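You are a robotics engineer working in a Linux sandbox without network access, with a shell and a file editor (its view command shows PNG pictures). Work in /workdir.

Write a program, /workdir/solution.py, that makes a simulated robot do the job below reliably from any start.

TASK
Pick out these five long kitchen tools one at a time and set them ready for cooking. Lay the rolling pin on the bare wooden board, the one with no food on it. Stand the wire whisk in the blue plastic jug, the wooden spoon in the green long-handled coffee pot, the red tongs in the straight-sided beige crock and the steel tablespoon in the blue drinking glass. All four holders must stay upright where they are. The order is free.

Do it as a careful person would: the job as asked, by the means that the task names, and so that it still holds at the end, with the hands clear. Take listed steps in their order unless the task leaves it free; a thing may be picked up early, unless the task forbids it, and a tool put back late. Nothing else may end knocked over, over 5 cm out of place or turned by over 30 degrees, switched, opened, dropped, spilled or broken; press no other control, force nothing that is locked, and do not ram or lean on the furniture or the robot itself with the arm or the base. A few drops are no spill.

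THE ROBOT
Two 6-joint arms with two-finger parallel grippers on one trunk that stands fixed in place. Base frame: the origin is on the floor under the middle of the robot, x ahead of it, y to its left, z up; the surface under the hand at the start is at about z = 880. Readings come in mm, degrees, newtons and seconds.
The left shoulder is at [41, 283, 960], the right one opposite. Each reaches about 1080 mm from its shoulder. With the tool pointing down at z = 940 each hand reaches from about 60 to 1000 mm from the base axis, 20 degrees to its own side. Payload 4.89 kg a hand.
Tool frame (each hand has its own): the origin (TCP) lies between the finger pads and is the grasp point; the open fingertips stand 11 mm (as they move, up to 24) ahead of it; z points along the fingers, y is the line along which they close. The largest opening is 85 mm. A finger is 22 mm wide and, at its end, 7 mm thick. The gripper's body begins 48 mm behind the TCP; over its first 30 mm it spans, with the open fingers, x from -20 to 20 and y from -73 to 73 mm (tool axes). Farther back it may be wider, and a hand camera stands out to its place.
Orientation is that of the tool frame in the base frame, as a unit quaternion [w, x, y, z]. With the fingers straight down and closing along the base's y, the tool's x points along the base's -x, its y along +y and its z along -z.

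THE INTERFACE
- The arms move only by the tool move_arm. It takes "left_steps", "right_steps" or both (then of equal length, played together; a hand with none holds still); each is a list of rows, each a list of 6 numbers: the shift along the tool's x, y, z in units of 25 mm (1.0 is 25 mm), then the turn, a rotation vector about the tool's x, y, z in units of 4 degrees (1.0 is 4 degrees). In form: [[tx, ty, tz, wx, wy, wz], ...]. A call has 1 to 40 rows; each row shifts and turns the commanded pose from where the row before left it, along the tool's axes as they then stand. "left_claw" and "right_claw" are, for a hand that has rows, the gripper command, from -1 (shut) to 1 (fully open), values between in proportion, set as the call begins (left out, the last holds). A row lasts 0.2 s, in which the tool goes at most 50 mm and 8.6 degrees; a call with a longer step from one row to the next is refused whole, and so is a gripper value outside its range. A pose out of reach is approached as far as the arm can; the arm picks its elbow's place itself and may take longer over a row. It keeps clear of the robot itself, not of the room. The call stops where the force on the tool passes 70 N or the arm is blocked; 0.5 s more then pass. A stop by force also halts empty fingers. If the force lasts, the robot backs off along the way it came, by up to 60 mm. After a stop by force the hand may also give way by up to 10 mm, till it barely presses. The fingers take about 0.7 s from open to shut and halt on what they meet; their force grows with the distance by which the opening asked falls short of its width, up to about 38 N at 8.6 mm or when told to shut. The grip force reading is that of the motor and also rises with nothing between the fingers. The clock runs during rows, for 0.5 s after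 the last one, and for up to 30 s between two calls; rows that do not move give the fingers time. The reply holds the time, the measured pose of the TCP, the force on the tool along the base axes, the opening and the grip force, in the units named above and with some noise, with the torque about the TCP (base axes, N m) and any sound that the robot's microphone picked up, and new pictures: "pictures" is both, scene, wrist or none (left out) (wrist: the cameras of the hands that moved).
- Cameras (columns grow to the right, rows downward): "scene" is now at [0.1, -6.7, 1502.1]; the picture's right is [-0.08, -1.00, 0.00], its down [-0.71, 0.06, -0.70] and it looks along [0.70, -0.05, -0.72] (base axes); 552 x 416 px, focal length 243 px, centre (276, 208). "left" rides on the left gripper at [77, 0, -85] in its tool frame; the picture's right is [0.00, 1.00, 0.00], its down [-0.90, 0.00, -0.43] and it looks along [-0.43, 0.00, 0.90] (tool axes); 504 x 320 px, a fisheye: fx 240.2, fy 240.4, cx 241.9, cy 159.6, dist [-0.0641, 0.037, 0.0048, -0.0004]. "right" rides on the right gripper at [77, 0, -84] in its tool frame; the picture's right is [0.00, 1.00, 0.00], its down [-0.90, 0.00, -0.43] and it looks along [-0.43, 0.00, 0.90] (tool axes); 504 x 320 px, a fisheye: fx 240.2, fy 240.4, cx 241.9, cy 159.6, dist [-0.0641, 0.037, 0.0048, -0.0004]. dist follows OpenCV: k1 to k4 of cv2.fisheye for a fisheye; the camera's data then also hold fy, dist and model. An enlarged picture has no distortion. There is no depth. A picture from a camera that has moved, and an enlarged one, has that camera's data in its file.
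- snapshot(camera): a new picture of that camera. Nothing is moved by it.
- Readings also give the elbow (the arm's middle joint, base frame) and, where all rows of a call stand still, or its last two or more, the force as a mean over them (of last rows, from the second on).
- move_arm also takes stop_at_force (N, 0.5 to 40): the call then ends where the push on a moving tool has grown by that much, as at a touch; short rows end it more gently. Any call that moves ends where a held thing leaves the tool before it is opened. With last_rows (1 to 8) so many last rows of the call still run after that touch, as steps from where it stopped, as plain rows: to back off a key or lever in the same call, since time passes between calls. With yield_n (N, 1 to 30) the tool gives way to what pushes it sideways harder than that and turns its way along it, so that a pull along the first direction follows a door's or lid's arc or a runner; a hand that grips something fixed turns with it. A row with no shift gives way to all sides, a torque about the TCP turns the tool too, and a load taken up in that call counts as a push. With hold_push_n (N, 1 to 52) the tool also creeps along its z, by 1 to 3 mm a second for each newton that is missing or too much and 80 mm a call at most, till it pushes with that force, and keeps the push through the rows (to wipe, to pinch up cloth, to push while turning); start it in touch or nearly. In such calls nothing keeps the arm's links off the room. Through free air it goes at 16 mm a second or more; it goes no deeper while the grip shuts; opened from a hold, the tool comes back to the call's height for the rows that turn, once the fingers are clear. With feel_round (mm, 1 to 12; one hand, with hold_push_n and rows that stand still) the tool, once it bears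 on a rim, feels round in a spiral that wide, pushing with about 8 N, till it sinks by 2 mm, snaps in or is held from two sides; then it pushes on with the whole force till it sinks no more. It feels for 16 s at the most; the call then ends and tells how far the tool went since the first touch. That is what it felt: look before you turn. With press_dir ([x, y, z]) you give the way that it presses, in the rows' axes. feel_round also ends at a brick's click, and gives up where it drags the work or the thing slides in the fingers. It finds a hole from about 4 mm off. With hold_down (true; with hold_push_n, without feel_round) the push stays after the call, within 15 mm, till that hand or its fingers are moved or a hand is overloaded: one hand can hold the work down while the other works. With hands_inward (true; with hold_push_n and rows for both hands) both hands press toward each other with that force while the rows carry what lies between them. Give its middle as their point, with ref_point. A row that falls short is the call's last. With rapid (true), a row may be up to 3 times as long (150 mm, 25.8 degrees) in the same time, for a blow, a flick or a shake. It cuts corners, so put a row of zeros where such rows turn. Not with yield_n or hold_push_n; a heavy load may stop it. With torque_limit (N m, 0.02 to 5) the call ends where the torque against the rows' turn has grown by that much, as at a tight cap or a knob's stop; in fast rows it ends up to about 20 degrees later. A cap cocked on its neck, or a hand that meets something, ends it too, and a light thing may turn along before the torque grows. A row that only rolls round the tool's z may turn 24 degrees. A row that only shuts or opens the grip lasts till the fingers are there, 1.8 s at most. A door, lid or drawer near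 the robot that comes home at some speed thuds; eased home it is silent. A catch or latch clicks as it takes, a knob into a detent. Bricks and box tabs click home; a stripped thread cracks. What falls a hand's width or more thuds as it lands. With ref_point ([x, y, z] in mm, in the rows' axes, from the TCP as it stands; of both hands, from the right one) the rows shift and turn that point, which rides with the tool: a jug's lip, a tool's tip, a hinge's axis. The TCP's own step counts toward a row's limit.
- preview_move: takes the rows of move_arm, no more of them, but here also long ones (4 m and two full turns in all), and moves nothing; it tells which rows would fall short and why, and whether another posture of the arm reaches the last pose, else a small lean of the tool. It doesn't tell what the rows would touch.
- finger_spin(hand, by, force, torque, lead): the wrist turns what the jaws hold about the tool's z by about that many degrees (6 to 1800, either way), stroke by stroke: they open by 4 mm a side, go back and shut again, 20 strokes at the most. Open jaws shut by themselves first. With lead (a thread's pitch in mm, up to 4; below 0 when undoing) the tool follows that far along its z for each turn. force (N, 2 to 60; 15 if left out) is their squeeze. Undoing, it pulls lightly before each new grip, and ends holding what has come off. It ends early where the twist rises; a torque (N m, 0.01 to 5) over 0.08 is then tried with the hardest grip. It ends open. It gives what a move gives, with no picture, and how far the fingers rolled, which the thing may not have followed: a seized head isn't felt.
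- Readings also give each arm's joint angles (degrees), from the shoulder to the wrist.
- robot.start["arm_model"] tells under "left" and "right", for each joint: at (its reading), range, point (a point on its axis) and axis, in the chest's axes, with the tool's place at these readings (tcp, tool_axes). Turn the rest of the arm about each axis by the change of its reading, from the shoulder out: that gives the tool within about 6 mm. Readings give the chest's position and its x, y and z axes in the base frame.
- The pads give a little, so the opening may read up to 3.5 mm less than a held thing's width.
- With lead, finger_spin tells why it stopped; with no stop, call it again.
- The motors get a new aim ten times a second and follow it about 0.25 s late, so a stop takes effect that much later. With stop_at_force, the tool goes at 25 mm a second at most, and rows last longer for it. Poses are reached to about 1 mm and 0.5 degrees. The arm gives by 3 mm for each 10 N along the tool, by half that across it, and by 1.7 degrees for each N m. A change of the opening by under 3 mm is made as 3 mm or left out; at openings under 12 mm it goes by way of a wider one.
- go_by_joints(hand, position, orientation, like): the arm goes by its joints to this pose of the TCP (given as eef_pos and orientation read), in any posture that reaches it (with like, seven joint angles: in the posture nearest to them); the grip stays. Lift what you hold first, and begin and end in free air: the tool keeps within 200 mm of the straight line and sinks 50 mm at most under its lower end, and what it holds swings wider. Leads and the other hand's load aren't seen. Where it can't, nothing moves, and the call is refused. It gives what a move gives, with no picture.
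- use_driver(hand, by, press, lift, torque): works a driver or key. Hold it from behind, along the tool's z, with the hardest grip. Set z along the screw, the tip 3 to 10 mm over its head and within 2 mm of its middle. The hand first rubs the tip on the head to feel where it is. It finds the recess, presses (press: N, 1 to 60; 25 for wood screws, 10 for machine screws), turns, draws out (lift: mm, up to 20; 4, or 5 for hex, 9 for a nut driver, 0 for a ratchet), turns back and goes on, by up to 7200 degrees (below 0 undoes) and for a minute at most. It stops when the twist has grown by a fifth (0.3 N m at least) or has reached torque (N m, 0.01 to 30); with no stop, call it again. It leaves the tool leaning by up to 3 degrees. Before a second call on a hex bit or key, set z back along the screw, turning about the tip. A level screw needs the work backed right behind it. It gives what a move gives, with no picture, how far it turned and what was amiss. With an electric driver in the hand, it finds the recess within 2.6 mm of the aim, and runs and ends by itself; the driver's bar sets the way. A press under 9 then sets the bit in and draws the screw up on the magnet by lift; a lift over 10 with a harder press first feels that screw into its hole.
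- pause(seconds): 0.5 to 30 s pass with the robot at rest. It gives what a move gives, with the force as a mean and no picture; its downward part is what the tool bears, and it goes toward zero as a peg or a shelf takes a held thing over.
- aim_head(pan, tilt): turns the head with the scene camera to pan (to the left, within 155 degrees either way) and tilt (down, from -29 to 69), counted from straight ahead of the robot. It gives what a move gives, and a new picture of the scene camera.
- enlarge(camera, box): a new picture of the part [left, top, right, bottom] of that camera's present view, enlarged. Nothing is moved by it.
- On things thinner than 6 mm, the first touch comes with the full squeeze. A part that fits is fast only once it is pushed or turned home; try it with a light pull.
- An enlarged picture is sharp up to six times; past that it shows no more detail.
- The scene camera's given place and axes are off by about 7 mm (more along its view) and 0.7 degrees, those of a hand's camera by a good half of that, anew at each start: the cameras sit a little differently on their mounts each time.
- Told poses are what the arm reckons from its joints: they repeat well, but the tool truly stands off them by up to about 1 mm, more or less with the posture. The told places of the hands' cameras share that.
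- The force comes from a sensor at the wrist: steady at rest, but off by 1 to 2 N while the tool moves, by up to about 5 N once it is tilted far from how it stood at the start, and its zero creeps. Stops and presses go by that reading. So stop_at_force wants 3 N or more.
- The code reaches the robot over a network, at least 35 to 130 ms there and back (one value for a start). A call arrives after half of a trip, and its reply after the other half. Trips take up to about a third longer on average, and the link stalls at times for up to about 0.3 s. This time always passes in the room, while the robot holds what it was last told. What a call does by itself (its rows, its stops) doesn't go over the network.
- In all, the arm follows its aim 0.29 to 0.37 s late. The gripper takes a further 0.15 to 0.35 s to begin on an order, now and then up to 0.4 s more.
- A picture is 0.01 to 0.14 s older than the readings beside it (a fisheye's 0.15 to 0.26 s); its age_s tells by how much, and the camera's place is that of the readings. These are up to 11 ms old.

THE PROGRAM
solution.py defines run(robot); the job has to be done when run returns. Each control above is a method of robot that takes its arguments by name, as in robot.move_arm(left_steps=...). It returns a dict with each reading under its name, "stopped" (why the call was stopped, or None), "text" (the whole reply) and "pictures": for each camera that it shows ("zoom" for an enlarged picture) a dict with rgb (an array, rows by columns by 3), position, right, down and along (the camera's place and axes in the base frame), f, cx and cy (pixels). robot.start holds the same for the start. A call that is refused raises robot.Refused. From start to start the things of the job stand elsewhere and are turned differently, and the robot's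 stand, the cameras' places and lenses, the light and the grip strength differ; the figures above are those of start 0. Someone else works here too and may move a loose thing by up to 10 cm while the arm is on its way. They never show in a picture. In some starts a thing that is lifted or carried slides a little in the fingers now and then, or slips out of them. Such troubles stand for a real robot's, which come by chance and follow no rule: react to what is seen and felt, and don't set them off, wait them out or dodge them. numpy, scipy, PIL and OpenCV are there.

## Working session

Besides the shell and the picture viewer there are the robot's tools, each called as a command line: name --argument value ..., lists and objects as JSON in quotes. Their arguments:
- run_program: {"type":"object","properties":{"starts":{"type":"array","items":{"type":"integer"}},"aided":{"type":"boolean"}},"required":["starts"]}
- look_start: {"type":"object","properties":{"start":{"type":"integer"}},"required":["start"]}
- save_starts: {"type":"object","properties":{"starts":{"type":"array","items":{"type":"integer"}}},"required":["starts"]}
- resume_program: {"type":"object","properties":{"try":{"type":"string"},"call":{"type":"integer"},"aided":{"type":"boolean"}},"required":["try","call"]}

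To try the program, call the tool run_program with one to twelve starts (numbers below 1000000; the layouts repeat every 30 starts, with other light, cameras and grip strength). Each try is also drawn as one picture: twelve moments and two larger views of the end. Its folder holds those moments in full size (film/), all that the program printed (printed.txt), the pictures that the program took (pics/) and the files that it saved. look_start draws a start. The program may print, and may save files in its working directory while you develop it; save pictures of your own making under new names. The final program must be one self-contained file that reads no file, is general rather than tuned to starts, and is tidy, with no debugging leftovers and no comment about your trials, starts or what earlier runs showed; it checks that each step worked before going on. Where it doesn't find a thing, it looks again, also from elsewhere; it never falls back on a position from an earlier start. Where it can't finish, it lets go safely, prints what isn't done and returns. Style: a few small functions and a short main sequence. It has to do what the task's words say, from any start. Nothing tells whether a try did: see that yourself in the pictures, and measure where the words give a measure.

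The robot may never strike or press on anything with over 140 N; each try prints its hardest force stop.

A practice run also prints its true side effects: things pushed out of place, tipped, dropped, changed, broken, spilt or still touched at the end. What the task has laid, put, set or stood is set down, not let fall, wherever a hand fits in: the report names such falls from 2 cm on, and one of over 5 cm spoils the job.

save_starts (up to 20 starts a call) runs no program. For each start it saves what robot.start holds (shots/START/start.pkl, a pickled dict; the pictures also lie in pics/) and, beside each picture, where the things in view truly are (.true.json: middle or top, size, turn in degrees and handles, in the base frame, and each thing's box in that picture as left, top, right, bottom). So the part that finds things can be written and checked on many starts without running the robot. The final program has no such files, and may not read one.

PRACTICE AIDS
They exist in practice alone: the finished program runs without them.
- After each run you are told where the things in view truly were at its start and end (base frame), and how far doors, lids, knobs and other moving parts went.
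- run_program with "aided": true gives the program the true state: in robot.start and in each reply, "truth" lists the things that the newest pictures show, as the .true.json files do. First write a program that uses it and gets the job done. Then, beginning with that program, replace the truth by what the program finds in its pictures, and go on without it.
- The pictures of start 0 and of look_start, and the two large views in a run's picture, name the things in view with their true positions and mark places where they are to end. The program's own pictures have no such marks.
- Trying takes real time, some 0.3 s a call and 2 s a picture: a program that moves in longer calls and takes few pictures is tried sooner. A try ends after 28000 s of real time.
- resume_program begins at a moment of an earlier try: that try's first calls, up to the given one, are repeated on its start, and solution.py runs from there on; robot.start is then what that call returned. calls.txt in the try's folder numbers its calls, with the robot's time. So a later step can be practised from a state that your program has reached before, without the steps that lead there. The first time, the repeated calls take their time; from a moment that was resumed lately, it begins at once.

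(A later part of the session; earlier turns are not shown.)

View /workdir/view/a.png

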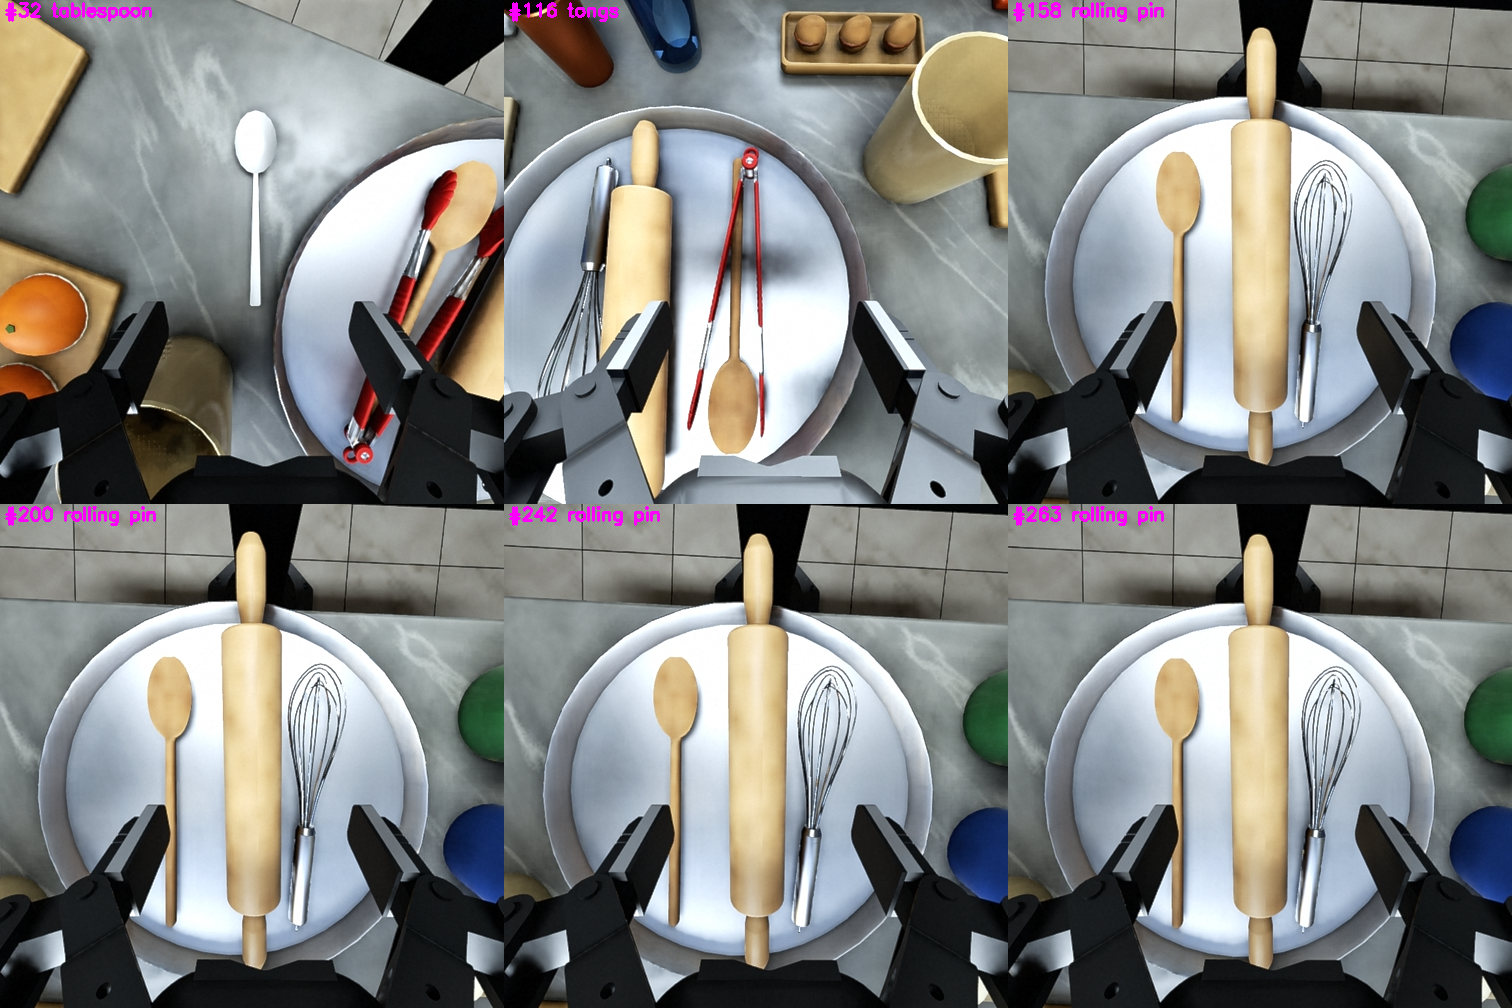

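```bash
cd /workdir; cat dev/mk.sh; sed -n 1,400p dev/main.py
```

```text
#!/bin/sh
# dev build: program + logging wrapper;  "mk.sh final" = program alone
cd /workdir; if [ "$1" = final ]; then cp dev/main.py solution.py; else cat dev/main.py dev/wrap.py > solution.py; fi; python3 -c "import solution"
"""Stand four kitchen tools in their holders and lay the rolling pin on the bare board.

Things are found by fitting outlines of known size to the pictures of the hand cameras. One hand
carries a tool while the other one watches it from the side. Lengths are in mm, angles in degrees.
"""
from collections import namedtuple
from functools import partial
from itertools import product, starmap

import cv2
import numpy as np
from scipy.spatial.transform import Rotation

UP = np.array([0.0, 0.0, 1.0])
COUNTER = 880            # height of the counter
CLUTTER_TOP = 955        # height under which all lying things stay
CARRY_HEIGHT = 1075      # height at which a hanging tool's foot passes over the holders
PIN_CARRY_HEIGHT = 1015
REACH = 813              # longest stretch asked of upper arm and forearm together
MARGIN = 8               # room to leave between the arm and other things
ATTEMPTS = 6


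class Setback(Exception):
    """A step did not work and has to be begun anew."""


def require(condition, complaint):
    if not condition:
        raise Setback(complaint)


def heading(yaw):
    yaw = np.radians(yaw)
    return np.stack([np.cos(yaw), np.sin(yaw), 0 * yaw], -1)


def at_height(points, z):
    return np.insert(np.asarray(points, float)[..., :2], 2, z, axis=-1)


def wrap(angle, period=360):
    return (angle + period / 2) % period - period / 2


def unit(vectors):
    return vectors / np.linalg.norm(vectors, axis=-1, keepdims=True)


def grid(*ranges):
    return np.stack(np.meshgrid(*ranges), -1).reshape(-1, len(ranges)).astype(float)


def resample(line, count):
    line = np.array(line, float)
    run = np.r_[0, np.cumsum(np.linalg.norm(np.diff(line, axis=0), axis=1))]
    return np.stack([np.interp(np.linspace(0, run[-1], count), run, c) for c in line.T], 1)


def blur(image, sigma):
    return cv2.GaussianBlur(image, (0, 0), sigma)


# ---------------------------------------------------------------- the things

class Shape:
    """An outline, given by one half: x runs along the thing, y across it, z out of its plane.

    `colour` names the map that must be high inside, `tone` one that must be higher inside than
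    outside. A shape that is not flat is round, and is rolled about x to face the camera."""

    def __init__(self, colour, tone, profile, lines=(), flat=False, core=(.94, .5, 1), outset=6):
        self.colour, self.tone, self.profile, self.flat, self.length = colour, tone, profile, flat, profile[-1][0]
        half = resample(np.pad(profile, ((0, 0), (0, 1))), 33)
        middle = np.array([(profile[0][0] + self.length) / 2, 0, 0])
        outward = unit(np.cross(UP, np.gradient(half, axis=0)))
        lines = [half, *(resample(line, 17) for line in lines)]
        self.starts, self.ends, self.inside, self.outside = (
            np.vstack([points, points * (1, -1, 1)]).astype(np.float32) for points in
            (np.vstack([line[:-1] for line in lines]), np.vstack([line[1:] for line in lines]),
             middle + (half - middle) * core, half + outset * outward))


def ring(x, radius, stop=180):
    turn = np.radians(np.linspace(0, stop, 20))
    return np.c_[x + 0 * turn, radius * np.sin(turn), radius * np.cos(turn)]


def vessel(colour, profile, wall):
    """The outline of an open vessel, with both edges of its rim and the front of its base."""
    (_, base), (height, rim) = profile[0], profile[-1]
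    return Shape(colour, None, profile, [ring(height, rim), ring(height, rim - wall), ring(0, base, 90)])


Holder = namedtuple('Holder', 'name shape radius rim floor least_score', defaults=[.25])
JUG = Holder('blue jug', vessel('blue', [(0, 50), (130, 58)], 3), 58, 1010, 884)
POT = Holder('green pot', vessel('green', [(0, 51), (20, 53), (50, 46), (80, 40), (110, 48)], 2), 52, 990, 884)
CROCK = Holder('beige crock', vessel('wood', [(0, 47), (105, 54)], 5), 55, 985, 886)
GLASS = Holder('blue glass', vessel('blue', [(0, 29), (105, 35.5)], 2.5), 36, 985, 890)

Board = namedtuple('Board', 'name shape size height least_score')
BOARD = Board('bare board', Shape('wood', 'warm', [(0, 0), (0, 75), (280, 75), (280, 0)], flat=True, outset=10),
              size=(280, 150), height=892, least_score=.55)

# A tool's outline begins at its foot, the end that goes into the holder. It lies at `height` and is
# gripped `grip` from the foot, where it is `width` wide, with the hand tilted by up to `tilt`. It is
# set down leaning by up to `lean`, so that it has little way to tip.
Tool = namedtuple('Tool', 'name shape height least_score grip width opening tilt lean goal')
TABLESPOON = Tool(
    'tablespoon',
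    Shape('steel', 'bright', [(0, 0), (4, 10), (14, 17), (28, 19.5), (42, 17), (52, 10), (56, 2.7), (182, 5.4),
                              (182, 0)], flat=True),
    height=884, least_score=.65, grip=152, width=11, opening=30, tilt=32, lean=11, goal=GLASS)
TONGS = Tool(
    'tongs',
    Shape('red', 'red', [(0, 0), (5, 5), (18, 5), (281, 35)], flat=True, core=1, outset=9),
    height=908, least_score=.3, grip=172, width=4.5, opening=24, tilt=34, lean=12, goal=CROCK)
PIN = Tool(
    'rolling pin',
    Shape('wood', 'warm', [(0, 0), (0, 7), (12, 13), (45, 13), (73, 10), (75, 27.5), (345, 27.5), (347, 10),
                           (375, 13), (408, 13), (420, 7), (420, 0)]),
    height=914, least_score=.45, grip=210, width=55, opening=69, tilt=0, lean=0, goal=BOARD)
WHISK = Tool(
    'whisk',
    Shape('steel', 'wiry', [(0, 0), (3, 10), (12, 19), (30, 25.5), (48, 27), (75, 23.5), (110, 14), (145, 6),
                            (167, 4.5), (170, 10), (278, 9.5), (281, 2)],
          lines=[[(10, 8, 0), (48, 15, 0), (110, 8, 0), (150, 2, 0)]], outset=12),
    height=903, least_score=.5, grip=205, width=20, opening=50, tilt=30, lean=12, goal=JUG)
WOODEN_SPOON = Tool(
    'wooden spoon',
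    Shape('wood', 'warm', [(0, 0), (6, 5.6), (212, 5), (222, 14), (238, 21.5), (258, 24), (278, 21.5), (293, 14),
                           (299, 6), (299, 0)], flat=True),
    height=891, least_score=.55, grip=190, width=11, opening=36, tilt=28, lean=16, goal=POT)
PIN_ON_BOARD = PIN._replace(shape=Shape('wood', 'bright', PIN.shape.profile), height=BOARD.height + PIN.width / 2)
TONGS_ARM = [(0, 0), (4, 7), (16, 7), (22, 9), (281, 9)]
FINGER_PADS = Shape('steel', None, [(-26.5, 49.6), (11, 49.6), (11, 42.6), (-26.5, 42.6), (-26.5, 49.6)],
                    lines=[[(11, 42.6, 0), (11, 42.6, 22), (-26.5, 42.6, 22)]], flat=True)

# Hue, its half range, least and greatest saturation, least brightness.
COLOURS = {'wood': (42, 28, .08, .68, 75), 'red': (356, 18, .42, 2, 0), 'blue': (218, 28, .3, 2, 0),
           'green': (140, 32, .3, 2, 0), 'steel': (0, 400, -1, .38, 0), 'fruit': (30, 55, .55, 2, 110)}


# ---------------------------------------------------------------- seeing

def edge_field(rgb):
    """Edges as complex numbers. Squaring the slope doubles its angle, so an edge counts alike from either side."""
    slope = (cv2.Sobel(rgb, -1, 1, 0) + 1j * cv2.Sobel(rgb, -1, 0, 1)) / 8
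    return (slope ** 2).mean(2) / ((abs(slope) ** 2).mean(2) + 20)


def colour_maps(rgb):
    """For each colour and tone, how much every pixel is like it."""
    hue, saturation, value = cv2.split(cv2.cvtColor(rgb + 3, cv2.COLOR_RGB2HSV))
    maps = {}
    for name, (middle, half_range, low, high, dark) in COLOURS.items():
        margins = [(half_range - abs(wrap(hue - middle))) / 8, 10 * (saturation - low), 10 * (high - saturation),
                   (value - dark) / 20]
        maps[name] = np.clip(.5 + np.minimum.reduce(margins), 0, 1)
    closed, opened = (cv2.morphologyEx(value, op, np.ones((5, 5))) for op in (cv2.MORPH_CLOSE, cv2.MORPH_OPEN))
    maps['wiry'] = blur(np.minimum((closed - opened) / 15, 1), 2.5)
    maps['bright'] = rgb.min(2) / 60
    maps['warm'] = (rgb[..., 0] - rgb[..., 2]) / 35
    maps['steel'] *= np.clip(2 - 2 * (maps['warm'] - blur(maps['warm'], 15)), 0, 1)
    return maps


def sample(image, pixels):
    rows, columns = image.shape
    x, y = pixels.real.astype(np.int32), pixels.imag.astype(np.int32)
    seen = (x >= 0) & (x < columns) & (y >= 0) & (y < rows)
    return image.ravel()[(y * columns + x) * seen] * seen


class View:
    """An undistorted picture, prepared for matching shapes. A background is an earlier view from the same place."""

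    def __init__(self, picture, correction, background=None):
        right, down, along = (np.array(picture[k]) for k in ('right', 'down', 'along'))
        self.eye = np.array(picture['position']) + correction
        self.camera = np.array([picture['f'] * right + picture['cx'] * along,
                                picture['f'] * down + picture['cy'] * along, along])
        self.rgb = blur(np.asarray(picture['rgb'], np.float32), .7)
        field = edge_field(self.rgb)
        self.edges = {sigma: blur(field.real, sigma) + 1j * blur(field.imag, sigma) for sigma in (1.2, 3)}
        self.maps = colour_maps(self.rgb)
        if background:
            self.maps['new'] = blur(np.clip(abs(self.rgb - background.rgb).max(2) / 20 - .3, 0, 1), 1)

    def pixels(self, points, origin=np.zeros(3), frame=np.eye(3)):
        """Where points given in one or many frames show, as column + 1j * row."""
        offset = ((origin - self.eye) @ self.camera.T).astype(np.float32)
        ray = (self.camera @ frame).astype(np.float32) @ points.T + offset[..., None]
        return (ray[..., 0, :] + 1j * ray[..., 1, :]) / np.maximum(ray[..., 2, :], 1)

    def match(self, shape, origin, axis, across, sigma):
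        """How well the shape shows in each of the poses, up to 1."""
        across = across if shape.flat else unit(np.cross(self.eye - origin, axis))
        origin, axis, across = np.broadcast_arrays(origin, axis, across)
        frame = np.stack([axis, across, np.cross(axis, across)], -1)
        start, end, inside, outside = (self.pixels(points, origin, frame) for points in
                                       (shape.starts, shape.ends, shape.inside, shape.outside))
        along = (end - start).conj() / (abs(end - start) + 1e-3)
        edges = -(sample(self.edges[sigma], (start + end) / 2) * along ** 2).real
        score = (edges.mean(1) + np.minimum(*np.hsplit(edges, 2)).mean(1)) / 2
        if shape.tone:
            inner, outer = sample(self.maps[shape.tone], inside), sample(self.maps[shape.tone], outside)
            score = (score + (inner - outer).mean(1) / 2 / np.sqrt(np.hstack([inner, outer]).var(1) + .02)) / 2
        return score * sample(self.maps[shape.colour], inside).mean(1)

    def places_of(self, colour, near, height):
        """Where patches of a colour are, taken to lie at a height."""
        places = near[:2] + grid(np.arange(-300, 301, 5), np.arange(-300, 301, 5))
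        patches = cv2.morphologyEx(self.maps[colour], cv2.MORPH_OPEN, np.ones((7, 7)))
        return places[sample(patches, self.pixels(at_height(places, height))) > .5]

    def edge_places(self, height):
        """Points of the picture's edges and their yaws, taken to lie at a height."""
        rows, columns = 2 * np.array(np.nonzero(abs(self.edges[1.2][::2, ::2]) > .4))
        pixel = columns + .5 + 1j * (rows + .5)
        ends = []
        for end in (pixel, pixel + 1j * np.sqrt(self.edges[1.2][rows, columns])):
            ray = np.c_[end.real, end.imag, np.ones(len(end))] @ np.linalg.inv(self.camera).T
            ends.append(self.eye + ray * (height - self.eye[2]) / np.minimum(ray[:, 2:], -1e-3))
        step = ends[1] - ends[0]
        return ends[0], np.degrees(np.arctan2(step[:, 1], step[:, 0]))


def best_fit(view, shape, frames, seeds, spread, penalty=0):
    """The best score and its parameters, searched near the seeds; `frames` turns parameters into poses."""
    def scores(trials, sigma):
        return np.concatenate([view.match(shape, *frames(part), sigma) - (abs(part) * penalty).sum(1)
                               for part in np.array_split(trials, len(trials) // 2000 + 1)])

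    if not len(seeds):
        return 0.0, None
    random = np.random.default_rng(0)
    best = seeds[np.argsort(-scores(seeds, 3))[:150]]
    for scale, sigma, keep in ((1, 3, 40), (.6, 3, 20), (.4, 1.2, 12), (.3, 1.2, 6), (.15, 1.2, 3), (.08, 1.2, 1)):
        steps = np.vstack([np.zeros(len(spread)), random.normal(size=(59, len(spread))) * spread * scale])
        trials = best[:, None] + steps
        table = scores(np.vstack(trials), sigma).reshape(len(best), -1)
        order = np.argsort(-table.max(1))[:keep]
        best = trials[order, table.argmax(1)[order]]
    return float(table.max()), best[0]


def fit_lying(view, thing, near=None):
    """Score and pose (x and y of the middle, yaw from foot to top) of a thing that lies flat."""
    shape = thing.shape

    def frames(poses):
        axis = heading(poses[:, 2])
        return at_height(poses, thing.height) - shape.length / 2 * axis, axis, heading(poses[:, 2] + 90)

    # Each edge in the picture may be a certain straight piece of the outline, lying either way round.
    (x, y, _), (dx, dy, _) = shape.starts[20], shape.ends[20] - shape.starts[20]
    points, yaws = view.edge_places(thing.height)
    yaws = np.r_[yaws, yaws + 180] - np.degrees(np.arctan2(dy, dx))
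    middles = np.vstack([points, points]) - (x - shape.length / 2) * heading(yaws) - y * heading(yaws + 90)
    likely = (abs(middles[:, 0] - 660) < 250) & (abs(middles[:, 1]) < 800)  # the front of the counter
    if near is not None:
        likely &= np.hypot(*(middles[:, :2] - near[:2]).T) < 140
    return best_fit(view, shape, frames, np.c_[middles[:, :2], yaws][likely], (5, 5, 2.5))


def fit_holder(view, holder, others, near=None):
    """Score and place of an upright holder, away from the places of the others."""
    seeds = grid(np.arange(385, 1130, 7), np.arange(-750, 750, 7))
    for other in others:
        seeds = seeds[np.hypot(*(seeds - other).T) > 70]
    if near is not None:
        seeds = seeds[np.hypot(*(seeds - near).T) < 140]
    return best_fit(view, holder.shape, lambda places: (at_height(places, COUNTER), UP, None), seeds, (5, 5))


def section(tool, start, stop, flat):
    """A section of the tool's outline, to be matched with what is new in a picture."""
    profile = resample(TONGS_ARM if tool is TONGS else tool.shape.profile, 200)
    return Shape('new', 'new', profile[(start <= profile[:, 0]) & (profile[:, 0] <= stop)], flat=flat, outset=7)


def fit_held(view, hand, tool, foot, axis):
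    """Score, foot and axis (tool frame) of a tool that may have swung, slid and shifted since it was gripped."""
    def changed(changes):
        axes = Rotation.from_euler('y', changes[:, :1], degrees=True).apply(axis)
        shifts = changes[:, 2:] * np.cross(axis, (0, 1, 0))
        return foot + tool.grip * (axis - axes) - changes[:, 1:2] * axes + shifts, axes

    def frames(changes):
        feet, axes = (vectors @ hand.rotation.T for vectors in changed(changes))
        return hand.position + feet, axes, hand.rotation[:, 1]

    shape = section(tool, 0, tool.grip - 25, flat=tool is TABLESPOON)
    seeds = grid(np.arange(-25, 26), np.arange(-28, 29, 4), np.arange(-15, 16, 3))
    score, change = best_fit(view, shape, frames, seeds, (1, 3, 2), penalty=(.002, .004, .001))
    return (score, *(vectors[0] for vectors in changed(change[None])))


def fit_standing(view, tool, place):
    """Score and pose (foot, crossing of the rim's plane, roll) of a tool that stands out of its holder."""
    holder = tool.goal

    def frames(poses):
        within = holder.radius / np.maximum(holder.radius, np.hypot(poses[:, 0:4:2], poses[:, 1:4:2]))
        feet = at_height(place + poses[:, :2] * within[:, :1], holder.floor)
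        axes = unit(at_height(place + poses[:, 2:4] * within[:, 1:], holder.rim) - feet)
        return feet, axes, unit(np.cross(axes, heading(poses[:, 4])))

    shape = section(tool, 1.15 * (holder.rim - holder.floor), tool.shape.length, flat=True)
    way, lean, roll = grid(np.arange(0, 360, 4), np.arange(.1, 1, .1), np.arange(0, 180, 30)).T
    crossings = holder.radius * lean[:, None] * heading(way)[:, :2]
    return best_fit(view, shape, frames, np.c_[-.8 * crossings, crossings, roll], (4, 4, 3, 3, 12))


# ---------------------------------------------------------------- moving

def tool_axes(yaw, pitch):
    """The fingers point down, swung by `pitch` toward `yaw`; the camera is on the side away from `yaw`."""
    return Rotation.from_euler('ZY', [yaw, 180 - pitch], degrees=True).as_matrix()


class Hand:
    """One arm with its gripper and camera."""

    # Balls round the gripper, its camera and the wrist: middle in the tool frame, and radius.
    BODY = np.array([[0, 48, -55, 22], [0, -48, -55, 22], [0, 0, -90, 40], [0, 0, -135, 42],
                     [0, 0, -185, 42], [0, 0, -242, 55], [77, 0, -92, 32]])

    def __init__(self, robot, side, sign):
        self.robot, self.side, self.sign, self.reply = robot, side, sign, robot.start
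        self.lens = robot.start['pictures'][side]
        self.camera_axes = np.array([self.lens[k] for k in ('right', 'down', 'along')]) @ self.rotation
        self.camera_place = (self.lens['position'] - self.position) @ self.rotation
        self.camera_error = np.zeros(3)
        self.taken_from = None  # the grasp with which the held tool was taken

    @property
    def position(self):
        return np.array(self.reply[self.side + '_eef_pos'], float)

    @property
    def rotation(self):
        return Rotation.from_quat(np.roll(self.reply[self.side + '_orientation'], -1)).as_matrix()

    @property
    def width(self):
        return self.reply[self.side + '_grip_width']

    @property
    def angles(self):
        """Yaw and pitch, with the yaw counted the way round that the wrist has turned."""
        across, fingers = self.rotation.T[1:]
        plane = self.posture(self.position, self.rotation)[0]
        yaw = plane + wrap(np.degrees(np.arctan2(-across[0], across[1])) - plane)
        return yaw, np.degrees(np.arctan2(fingers @ heading(yaw), -fingers[2]))

    def reach(self, point):
        """Where a point of the tool frame is in the base frame."""
        return self.position + self.rotation @ point

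    def posture(self, position, rotation):
        """Yaw of the arm's plane, stretch of the arm and the place of its first wrist joint."""
        shoulder = np.array([60, 420 * self.sign, 960])
        wrist = position - 242 * rotation[:, 2] - shoulder
        plane = np.degrees(np.arctan2(wrist[1], wrist[0]) + self.sign * np.arcsin(min(1, 134 / np.hypot(*wrist[:2]))))
        joint = wrist - 100 * unit(np.cross(rotation[:, 2], heading(plane + 90)))
        return plane, np.hypot(joint @ heading(plane), joint[2]), shoulder + joint

    def shortfall(self, position, rotation, obstacles):
        """By how much a pose is out of reach, or too near the obstacles (x, y, radius, top)."""
        plane, stretch, joint = self.posture(position, rotation)
        forearm_end = joint + 127 * self.sign * heading(plane + 90)
        balls = np.vstack([position + self.BODY[:, :3] @ rotation.T, joint, forearm_end])
        x, y, radius, top = obstacles.T[..., None]
        beside = np.hypot(balls[:, 0] - x, balls[:, 1] - y) - radius
        room = np.hypot(beside.clip(0), (balls[:, 2] - top).clip(0)) - np.r_[self.BODY[:, 3], 55, 60]
        return max(MARGIN - room.min(initial=MARGIN), stretch - REACH)

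    def within_reach(self, position, rotation):
        """The position, drawn toward the shoulder as far as the arm needs it."""
        for _ in range(120):
            plane, stretch, _ = self.posture(position, rotation)
            if stretch <= REACH:
                break
            position = position - 3 * heading(plane)
        return position

    def move(self, target, yaw=None, pitch=None, about=np.zeros(3), step=35, opening=None, touch=None):
        """Bring the point `about` of the tool frame to the target; true if a touch ended the move."""
        position, rotation = self.position, self.rotation
        start = np.r_[position + rotation @ about, self.angles]
        end = np.r_[target, start[3] if yaw is None else yaw, start[4] if pitch is None else pitch]
        shift, turn = np.linalg.norm((end - start)[:3]), np.linalg.norm((end - start)[3:])
        count = int(max((shift + np.radians(turn) * np.linalg.norm(about)) / step, turn / 6)) + 1
        rows = []
        for pose in np.linspace(start, end, count + 1)[1:]:
            next_rotation = tool_axes(*pose[3:])
            next_position = self.within_reach(pose[:3] - next_rotation @ about, next_rotation)
            swing = Rotation.from_matrix(rotation.T @ next_rotation).as_rotvec(degrees=True)
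```

```bash
cd /workdir; sed -n 400,800p dev/main.py; cat dev/wrap.py; cat dev/ed.py
```

```text
            swing = Rotation.from_matrix(rotation.T @ next_rotation).as_rotvec(degrees=True)
            parts = int(np.linalg.norm(next_position - position) / 49) + 1
            rows += [[*((next_position - position) @ rotation / 25 / parts), *(swing / 4 / parts)]] * parts
            position, rotation = next_position, next_rotation
        return self.play(rows + [[0] * 6] * 2, opening, touch)

    def play(self, rows, opening=None, touch=None):
        """Play rows of any number; true if a touch ended them. Any stop that was not asked for is a setback."""
        options = {} if touch is None else {'stop_at_force': touch}
        if opening is not None:
            options[self.side + '_claw'] = min(1, opening / 42.5 - 1)
        for first in range(0, len(rows), 40):
            try:
                self.reply = self.robot.move_arm(**{self.side + '_steps': rows[first:first + 40]}, **options)
            except self.robot.Refused as refusal:
                raise Setback(refusal) from refusal
            if self.reply['stopped'] and touch is None:
                raise Setback(self.reply['stopped'])
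            if self.reply['stopped']:
                return True
        return False

    def grip(self, opening):
        self.play([[0] * 6] * 4, opening)

    def park(self, y=480):
        """Go high above the counter's edge, from where the camera overlooks the counter."""
        self.move([430, self.sign * y, 1370], 0, 16, opening=85, step=45)

    def look(self, point, radius, background=None):
        """An enlarged picture of what lies within a radius of a point ahead of the camera."""
        ray = self.camera_axes @ ((point - self.position) @ self.rotation - self.camera_place)
        height, focal, column = len(self.lens['rgb']), self.lens['f'], round(self.lens['cx'])
        half = round(min(height / 2, focal * np.arctan(radius / np.linalg.norm(ray))))
        row = round(np.clip(self.lens['cy'] + focal * np.arctan2(ray[1], ray[2]), half, height - half))
        reply = self.robot.enlarge(camera=self.side, box=[column - half, row - half, column + half, row + half])
        return View(reply['pictures']['zoom'], self.rotation @ self.camera_error, background)

    def calibrate(self):
        """Find out where the camera truly sits from how it sees the open fingers."""
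        def frames(errors):
            return self.position + ((11, 0, 0) - errors) @ self.rotation.T, self.rotation[:, 2], self.rotation[:, 1]

        span = np.arange(-10, 11, 1.5)
        view = self.look(self.position, 75)
        self.camera_error = best_fit(view, FINGER_PADS, frames, grid(span, span, span), (1, 1, 1))[1]

    def watch(self, point, radius, yaw):
        """Face a point from aside of a hand that works toward `yaw`; gives a function that takes views of it."""
        x, y, _ = point - 380 * heading(yaw - 55 * self.sign)
        spot = np.array([max(x, 500), self.sign * max(self.sign * y, -30), 1300])
        way = point - spot
        self.move(spot, np.degrees(np.arctan2(way[1], way[0])),
                  np.degrees(np.arctan2(np.hypot(*way[:2]), -way[2])) - 15, step=45)
        self.grip(85)
        return partial(self.look, point, radius, self.look(point, radius))

    def let_go(self, opening):
        """Open the fingers and draw them back along their length, then up."""
        self.grip(opening)
        self.taken_from = None
        self.move(self.position - 50 * self.rotation[:, 2] + 10 * UP, step=12)
        self.move(self.position - 50 * self.rotation[:, 2] + 40 * UP)
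        self.move(self.position - 20 * self.rotation[:, 2] + 80 * UP, opening=85)

    def clear(self):
        """Put back what the hand still holds, and withdraw it."""
        if self.taken_from:
            self.grip(0)
        if self.taken_from and self.width > 2:
            _, position, yaw, pitch, _ = self.taken_from
            if np.linalg.norm(self.position - position) > 60:
                self.move(self.position + 130 * UP)
                self.move(at_height(position, 1200), yaw, pitch)
                self.move(position + 60 * UP)
            self.move(position, step=3, touch=5)
        if self.width < 80:
            self.let_go(self.width + 15)
        self.move(at_height(self.position, max(self.position[2], 1200)))
        self.park()


# ---------------------------------------------------------------- the job

def found(thing, *fits):
    """The pose of the best of the fits, if it is good enough."""
    score, pose = max(fits, key=lambda fit: fit[0])
    require(score > thing.least_score, f'the {thing.name} is not in sight')
    return pose


def found_again(thing, fit):
    """Less of a match will do near where a thing has just been seen."""
    return found(thing._replace(least_score=.7 * thing.least_score), fit)


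def offsets_from(pose, places):
    """How far places are from the middle of a lying thing, along it and across it."""
    return (places[..., :2] - pose[:2]) @ heading(pose[2] + np.array([0, 90]))[:, :2].T


def lies_on(board, places, margin):
    """Which of the places are on the board, at least a margin from its edges."""
    return (abs(offsets_from(board, places)) < np.array(BOARD.size) / 2 - margin).all(-1)


class Grasp(namedtuple('Grasp', 'point position yaw pitch shortfall')):
    """The point to be gripped, the hand's pose for it, and by how much the arm lacks room or reach there."""

    def hold(self, tool):
        """The foot and the axis of the gripped tool, in the tool frame."""
        axis = heading(self.yaw)
        return np.array([self.point - tool.grip * axis - self.position, axis]) @ tool_axes(self.yaw, self.pitch)


class Kitchen:
    """What is known of the counter, and the steps of the job."""

    def __init__(self, robot):
        self.hands = Hand(robot, 'left', 1), Hand(robot, 'right', -1)
        self.places = {}    # where each holder and the board were last seen
        self.leaning = {}   # the yaw toward which each tool in a holder was left leaning
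        self.fruit = np.zeros((0, 2))
        self.clear()
        for hand in self.hands:
            hand.calibrate()

    def survey(self, tool, attempt):
        """Find the empty holders, the board and the tool, from other lookouts at each attempt."""
        views = []
        for hand, y in product(self.hands, (130, 480)):
            hand.park(y + (0, -70, 70)[attempt % 3])
            views.append(hand.look(at_height([640, hand.position[1]], COUNTER), 315))
        filled = [placed.goal for placed in self.leaning if placed is not tool]
        for holder in (JUG, POT, CROCK, GLASS):
            if holder not in filled:
                score, place = max((fit_holder(view, holder, self.others(holder)) for view in views),
                                   key=lambda fit: fit[0])
                if score > holder.least_score:
                    self.places[holder] = place
        if tool is PIN:
            self.places[BOARD] = found(BOARD, *(fit_lying(view, BOARD) for view in views))
            self.fruit = np.vstack([view.places_of('fruit', self.places[BOARD], 905) for view in views])
        require(tool.goal in self.places, f'the {tool.goal.name} is not in sight')
        return found(tool, *(fit_lying(view, tool) for view in views))

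    def others(self, holder):
        return [place[:2] for other, place in self.places.items() if other not in (holder, BOARD)]

    def obstacles(self):
        """Upright cylinders (x, y, radius, top) round the holders and what stands in them."""
        cylinders = [(*place, goal.radius, goal.rim) for goal, place in self.places.items() if goal is not BOARD]
        for (tool, yaw), part in product(self.leaning.items(), (.55, .9)):
            rise = part * tool.shape.length
            x, y = self.places[tool.goal] + .3 * rise * heading(yaw)[:2]
            cylinders.append((x, y, 35, tool.goal.floor + rise + 15))
        return np.reshape(cylinders, (-1, 4))

    def plan_grasp(self, hand, tool, pose, upright=False):
        """The grasp with the hand tilted as far toward the tool's top as there is room."""
        yaw, obstacles = pose[2], self.obstacles()
        point = at_height(pose, tool.height) + (tool.grip - tool.shape.length / 2) * heading(yaw)
        plane = hand.posture(point, tool_axes(0, 0))[0]
        if tool is PIN:
            return Grasp(point, point - 5 * UP, plane + wrap(yaw - plane, 180), 0, 0)
        if tool is TONGS:  # by one arm, since they lie open over other things
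            point, yaw = point + 22.5 * heading(yaw + 90) - 5 * UP, yaw + 6

        def option(hand_yaw, pitch):
            rotation = tool_axes(hand_yaw, pitch)
            position = point - 15 * rotation[:, 2]
            overtwist = abs(hand_yaw - hand.posture(position, rotation)[0]) - 172
            shortfalls = [hand.shortfall(position + lift * UP, rotation, obstacles) for lift in (0, 20)]
            return Grasp(point, position, hand_yaw, pitch, max(10 * overtwist, *shortfalls))

        yaws = wrap(yaw + np.arange(-12, 13, 2) - plane) + plane
        options = starmap(option, product(yaws, [0] if upright else range(-tool.tilt, 1, 2)))
        return min(options, key=lambda grasp: grasp.shortfall + abs(wrap(grasp.yaw - yaw)) + grasp.pitch / 100)

    def plan_insertion(self, hand, tool, foot, axis):
        """Yaw, pitch and shortfall of a hand that stands the tool in its holder, leaning away from the robot."""
        holder, place = tool.goal, self.places[tool.goal]
        plane = hand.posture(at_height(place, holder.floor), tool_axes(0, 0))[0]
        upright = 90 - np.degrees(np.arctan2(-axis[2], -axis[0]))
        obstacles = np.vstack([self.obstacles(), (*place, 1000, CLUTTER_TOP)])

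        def shortfall(turn, lean):
            rotation = tool_axes(plane + turn, upright - lean)
            return max(hand.shortfall(at_height(place, z) - rotation @ foot, rotation, obstacles)
                       for z in (holder.floor, holder.rim + 12))

        turn, lean = min(product(range(-60, 61, 5), range(tool.lean, -13, -2)),
                         key=lambda option: shortfall(*option) + abs(option[0]) / 60 - option[1] / 6)
        return plane + turn, upright - lean, shortfall(turn, lean)

    def lack_of_room(self, hand, tool, pose):
        """By how much the arm lacks room to take a tool that lies so and to stand it in its holder."""
        grasp = self.plan_grasp(hand, tool, pose)
        return max(grasp.shortfall, self.plan_insertion(hand, tool, *grasp.hold(tool))[2])

    def hover(self, hand, tool, pose):
        """Hold the hand over the tool until two looks agree on where it lies; gives that pose."""
        grasp = self.plan_grasp(hand, tool, pose)
        hand.move(grasp.point + 300 * UP, grasp.yaw, grasp.pitch, step=45)
        for _ in range(6):
            hand.move(grasp.point + 140 * UP, grasp.yaw, grasp.pitch or -20)
            view = hand.look(at_height(pose, tool.height), 300)
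            before, pose = pose, found_again(tool, fit_lying(view, tool, pose))
            along, across = abs(offsets_from(before, pose))
            if along < 20 and across < 7 and abs(wrap(pose[2] - before[2], 180)) < 4:
                return pose
            grasp = self.plan_grasp(hand, tool, pose)
        raise Setback(f'the {tool.name} does not lie still')

    def seize(self, hand, tool, grasp):
        """Lower the fingers round the tool until they touch what it lies on, and shut them."""
        require(grasp.shortfall < MARGIN, 'there is no room for the hand')
        go = partial(hand.move, yaw=grasp.yaw, pitch=grasp.pitch)
        go(grasp.position + 55 * UP, opening=tool.opening)
        if tool is PIN:
            go(grasp.position, step=5, touch=5)
        else:
            require(not go(grasp.position + 24 * UP, step=5, touch=4), 'something is in the way')
            if go(grasp.position - 14 * UP, step=2, touch=4):
                go(hand.position + 1.5 * UP)
        require(hand.position[2] < grasp.position[2] + 18, f'the fingers do not get down to the {tool.name}')
        hand.grip(0)

    def draw_out(self, hand, tool, pose):
        """Take a hemmed-in tool nearer its foot and draw it that way until it has room; gives its new pose."""
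        way = -heading(pose[2])
        distance = 20 + min(range(20, 121, 20), key=lambda shift: self.lack_of_room(hand, tool, pose + shift * way))
        self.seize(hand, tool, self.plan_grasp(hand, tool, pose + 80 * way, upright=True))
        hand.move(hand.position + 6 * UP)
        hand.move(hand.position + distance * way, step=5, touch=4)
        hand.move(hand.position - 8 * UP, step=2, touch=3)
        hand.let_go(tool.opening)
        return pose + distance * way

    def pick(self, hand, tool, pose):
        """Grip and lift the tool; gives its foot and its axis in the tool frame."""
        pose = self.hover(hand, tool, pose)
        if tool is not PIN and self.lack_of_room(hand, tool, pose) >= MARGIN:
            pose = self.hover(hand, tool, self.draw_out(hand, tool, pose))
        grasp = self.plan_grasp(hand, tool, pose)
        self.seize(hand, tool, grasp)
        require(abs(hand.width - tool.width) < 2.5 + tool.width / 8, f'the fingers missed the {tool.name}')
        hand.taken_from = grasp = grasp._replace(position=hand.position)
        hand.move(hand.position + 35 * UP + 7 * heading(grasp.yaw + 90) * (tool is TONGS), step=8)
        hand.move(at_height(hand.position, PIN_CARRY_HEIGHT if tool is PIN else CARRY_HEIGHT + 20))
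        return grasp.hold(tool)

    def has_moved(self, goal, view):
        """Note anew where a holder or the board is; true if it is no longer where it was."""
        before = self.places[goal]
        fit = fit_lying(view, goal, before) if goal is BOARD else fit_holder(view, goal, self.others(goal), before)
        self.places[goal] = found_again(goal, fit)
        return np.hypot(*(self.places[goal] - before)[:2]) > 25

    def aim(self, hand, tool, gripped, look):
        """Move the tool until its foot is seen just over the middle of the holder; gives the foot."""
        holder, (foot, axis) = tool.goal, gripped
        for _ in range(6):
            yaw, pitch, _ = self.plan_insertion(hand, tool, foot, axis)
            place = self.places[holder]
            if np.hypot(*(hand.reach(foot)[:2] - place)) > 40:
                hand.move(at_height(hand.reach(foot), CARRY_HEIGHT), about=foot)
                hand.move(at_height(place, CARRY_HEIGHT), yaw, pitch, about=foot)
            hand.move(at_height(place, holder.rim + 35), yaw, pitch, about=foot, step=20)
            require(hand.width > tool.width / 2, f'the {tool.name} has slipped out')
            view, expected = look(), hand.reach(foot)[:2] - place
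            score, *held = fit_held(view, hand, tool, *gripped)
            foot, axis = held if score > .12 else (foot, axis)
            moved = self.has_moved(holder, view)
            if not moved and np.hypot(*(hand.reach(foot)[:2] - self.places[holder] - expected)) < 10:
                return foot
        raise Setback(f'the {tool.name} does not come to rest over the {holder.name}')

    def stand(self, hand, watcher, tool, gripped):
        """Carry the tool to its holder, lower it to the holder's floor and let it go."""
        holder, foot = tool.goal, gripped[0]
        yaw, pitch, _ = self.plan_insertion(hand, tool, *gripped)
        hand.move(at_height(hand.position - (50, 0, 0), CARRY_HEIGHT + foot[2]), yaw, 0)
        hand.move(at_height(self.places[holder], CARRY_HEIGHT) - 100 * heading(yaw), yaw, pitch, about=foot)
        look = watcher.watch(at_height(self.places[holder], holder.rim + 40), 210, yaw)
        for _ in range(3):
            foot = self.aim(hand, tool, gripped, look)
            place = self.places[holder]
            hand.move(at_height(place, holder.rim + 25), about=foot, touch=4)
            if not hand.move(at_height(place, holder.floor + 20), about=foot, step=5, touch=4):
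                hand.move(hand.position - 45 * UP, step=1.6, touch=3)
            if hand.reach(foot)[2] < holder.floor + 40 and not self.has_moved(holder, look()):
                self.leaning[tool] = hand.angles[0]
                hand.let_go(tool.opening)
                return require(fit_standing(look(), tool, place)[0] > .2, f'it is not seen in the {holder.name}')
            hand.move(at_height(hand.reach(foot), CARRY_HEIGHT), about=foot, step=15)
        raise Setback(f'the {tool.name} does not go into the {holder.name}')

    def plan_pin(self, hand):
        """The place and yaw nearest the board's middle line at which the pin's handles touch nothing."""
        board = self.places[BOARD]
        fruit = self.fruit[~lies_on(board, self.fruit, margin=-8)]
        circles = np.vstack([at_height(fruit, 0), self.obstacles()[:, :3]])
        plane = hand.posture(at_height(board, 1000), tool_axes(0, 0))[0]

        def cost(option):
            shift, turn = option
            line = shift * heading(board[2]) + np.outer(np.linspace(-200, 200, 41), heading(board[2] + turn))
            room = np.linalg.norm((board + line)[:, None, :2] - circles[:, :2], axis=2) - circles[:, 2]
            return 5 * (26 - room.min(initial=26)) + abs(shift) + 3 * abs(turn)

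        shift, turn = min(product(range(-60, 61, 10), range(-14, 15, 2)), key=cost)
        target = at_height(board, PIN_CARRY_HEIGHT) + shift * heading(board[2])
        return target, plane + wrap(board[2] + turn - plane, 180)

    def lay(self, hand, watcher):
        """Carry the pin in front of the holders to the board, and set it down there."""
        target, yaw = self.plan_pin(hand)
        hand.move([480, hand.position[1], PIN_CARRY_HEIGHT], step=25)
        hand.move([480, target[1], PIN_CARRY_HEIGHT], yaw, step=25)
        look = watcher.watch(at_height(target, 930), 280, 0)
        for _ in range(4):
            hand.move(*self.plan_pin(hand), 0, step=25)
            if not self.has_moved(BOARD, look()):
                break
        else:
            raise Setback('the board does not lie still')
        require(hand.width > PIN.width / 2, 'it has slipped out')
        hand.move(at_height(hand.position, 975), step=20)
        hand.move(at_height(hand.position, 900), step=2.5, touch=6)
        hand.let_go(PIN.opening)
        pose = found_again(PIN, fit_lying(look(), PIN_ON_BOARD, self.places[BOARD]))
        require(lies_on(self.places[BOARD], pose, margin=15), 'it has rolled off the board')

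    def put(self, tool, attempt):
        """Find the tool, take it with the nearer hand and bring it to its goal."""
        pose = self.survey(tool, attempt)
        self.leaning.pop(tool, None)
        hand, watcher = self.hands if pose[1] + self.places[tool.goal][1] > 0 else self.hands[::-1]
        gripped = self.pick(hand, tool, pose)
        if tool is PIN:
            self.lay(hand, watcher)
        else:
            self.stand(hand, watcher, tool, gripped)

    def clear(self):
        """Withdraw both hands, an empty one first."""
        for hand in sorted(self.hands, key=lambda hand: hand.width < 80):
            for _ in range(3):
                try:
                    hand.clear()
                    break
                except Setback as setback:
                    print(f'{hand.side} hand: {setback}')

    def finish(self, tool):
        """Try until the tool is seen at its goal; true if it is."""
        for attempt in range(ATTEMPTS):
            try:
                self.put(tool, attempt)
                return True
            except Setback as setback:
                print(f'{tool.name}: {setback}')
            finally:
                self.clear()
        return False


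def run(robot):
    kitchen = Kitchen(robot)
    undone = [tool for tool in (TABLESPOON, TONGS, PIN, WHISK, WOODEN_SPOON) if not kitchen.finish(tool)]
    for tool in undone:
        print(f'Not done: the {tool.name} is not seen at the {tool.goal.name}.')
    if not undone:
        print('All five tools are in their places.')


# ================= development wrapper (not part of the final program)
import pickle, sys, time
LOG, TR, OUT = [], {}, []
TN = {'bare board': 'bread board', 'blue jug': 'jug', 'green pot': 'rakweh', 'beige crock': 'laban crock', 'blue glass': 'tumbler'}
NOW = {}
def say(*a, loud=False):
    s = f'{NOW.get("t", 0):6.1f} #{NOW.get("n", 0)} ' + ' '.join(str(np.round(x, 1)) if isinstance(x, np.ndarray) else f'{x:.2f}' if isinstance(x, float) else str(x) for x in a)
    OUT.append(s)
    if loud: print(s)
class Proxy:
    def __init__(s, robot): s.r = robot; s.Refused = robot.Refused; s.start = robot.start; s.note(robot.start); s.fill()
    def fill(s):
        if not all(k in (s.start.get('pictures') or {}) for k in ('left', 'right')):
            a, b = s.r.snapshot(camera='left'), s.r.snapshot(camera='right'); s.start = {**s.start, **b, 'pictures': {**a['pictures'], **b['pictures']}}
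    def note(s, r):
        NOW['t'] = r.get('time', NOW.get('t', 0)); NOW['r'] = r
        for t in r.get('truth') or []: TR[t['name']] = t
        return r
    def move_arm(s, **k):
        NOW['n'] = NOW.get('n', 0) + 1; r = s.note(s.r.move_arm(**k))
        if r['stopped']: say('stop', r['stopped'][:110], loud='as was asked' not in r['stopped'])
        return r
    def enlarge(s, camera, box):
        NOW['n'] = NOW.get('n', 0) + 1; r = s.note(s.r.enlarge(camera=camera, box=box)); p = r['pictures']['zoom']; L = s.start['pictures'][camera]
        v, u = np.indices(p['rgb'].shape[:2]); x, y = (u - p['cx']) / p['f'], (v - p['cy']) / p['f']; q = np.hypot(x, y) + 1e-9; th = np.arctan(q)
        k = th * (1 + sum(d * th ** (2 * i + 2) for i, d in enumerate(L['dist']))) / q
        U, V = L['cx'] + L['f'] * k * x, L['cy'] + L['f'] * k * y
        p['rgb'] = p['rgb'] * ((U >= 0) & (U < 504) & (V >= 0) & (V < 320))[..., None]
        return r
_look = Hand.look
HANDS = {}
def look(self, point, radius, background=None):
    HANDS[self.side] = self
    v = _look(self, point, radius, background); f = sys._getframe(1)
    while f.f_code.co_name == '<listcomp>': f = f.f_back
    tool = f.f_locals.get('tool', PIN if f.f_code.co_name == 'lay' else None)
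    v.entry = dict(kind=f.f_code.co_name, name=tool and tool.name, side=self.side, p=self.position, R=self.rotation, cal=self.camera_error, n=NOW['n'], all=dict(TR), fits=[], bg=background and background.entry['n'],
                   hands={k: (h.position, h.rotation, h.width) for k, h in HANDS.items()})
    LOG.append(v.entry); return v
Hand.look = look
def true_pose(name, T):
    t = T.get(TN.get(name, name))
    if t is None: return None
    if 'top' in t: return np.array(t['top'][:2])
    c = np.array(t['centre'])
    if name == 'tablespoon': return np.r_[c[:2] + 3 * heading(t['yaw'] + 90)[:2], t['yaw'] - 90]
    if name == 'tongs': return np.r_[(np.array(t['handles'][0]) + 21.5 * heading(t['yaw']))[:2], t['yaw']]
    return np.r_[c[:2], t['yaw'] + 180 * (name == 'whisk')]
def error(name, q, T):
    tp = true_pose(name, T)
    if tp is None or q is None: return None
    e = q - tp
    if len(e) == 3:
        e[2] = wrap(e[2], 180 if name in ('bare board', 'rolling pin') else 360); e[:2] = e[:2] @ heading(tp[2])[:2], e[:2] @ heading(tp[2] + 90)[:2]
    return e
def patch(fn):
    old = globals()[fn]
    def new(view, thing, *a):
        s, q = old(view, thing, *a); e = error(thing.name, q, TR) if fn != 'fit_standing' else q
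        view.entry['fits'].append(dict(fn=fn, name=thing.name, s=s, q=q, e=e, args=a))
        if view.entry['kind'] != 'survey' or s > .25: say(view.entry['kind'], view.entry['side'], view.entry['n'], fn, thing.name, s, e if e is not None else q)
        return s, q
    globals()[fn] = new
for fn in ('fit_lying', 'fit_holder', 'fit_standing'): patch(fn)
_held = fit_held
def fit_held(view, hand, tool, foot, axis):
    s, f, a = _held(view, hand, tool, foot, axis); t = TR.get(tool.name); e = None
    if t: e = ((np.array(t.get('handles', [t['centre']])[0]) - hand.position) @ hand.rotation - f); e = np.array([e @ a, e @ np.cross(a, [0, 1, 0]), e[1]])
    view.entry['fits'].append(dict(fn='fit_held', name=tool.name, s=s, q=(f, a), e=e, args=(hand.side, foot, axis)))
    say('held', view.entry['n'], tool.name, s, 'foot change', f - foot, 'true mark (along, off, side)', e)
    return s, f, a
fit_held, _fit_held = fit_held, None
_grip = Hand.grip
def grip(self, opening):
    _grip(self, opening); say('grip', self.side, opening, self.width, self.position, np.array(self.angles))
Hand.grip = grip
_lack = Kitchen.draw_out
def draw_out(self, hand, tool, pose):
    say('DRAW OUT', tool.name, pose, float(self.lack_of_room(hand, tool, pose)), loud=True); r = _lack(self, hand, tool, pose); say('drawn to', r, loud=True); return r
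Kitchen.draw_out = draw_out
_seize = Kitchen.seize
def seize(self, hand, tool, grasp):
    say('seize', tool.name, grasp.position, float(grasp.yaw), grasp.pitch, float(grasp.shortfall)); _seize(self, hand, tool, grasp)
Kitchen.seize = seize
_run = run
def run(robot):
    t0 = time.process_time()
    try: _run(Proxy(robot))
    finally:
        say('cpu', time.process_time() - t0, {k: h.camera_error.round(1).tolist() for k, h in HANDS.items()})
        pickle.dump(LOG, open('log.pkl', 'wb')); open('dev.txt', 'w').write('\n'.join(OUT) + '\n')
s=open('/workdir/dev/main.py').read()
def rep(a,b,n=1):
    global s
    assert s.count(a)==n,(a,s.count(a)); s=s.replace(a,b)
def between(a,b,new):
    global s
    i=s.index(a); j=s.index(b,i) if b else len(s); s=s[:i]+new+s[j:]
def save(): open('/workdir/dev/main.py','w').write(s)
```

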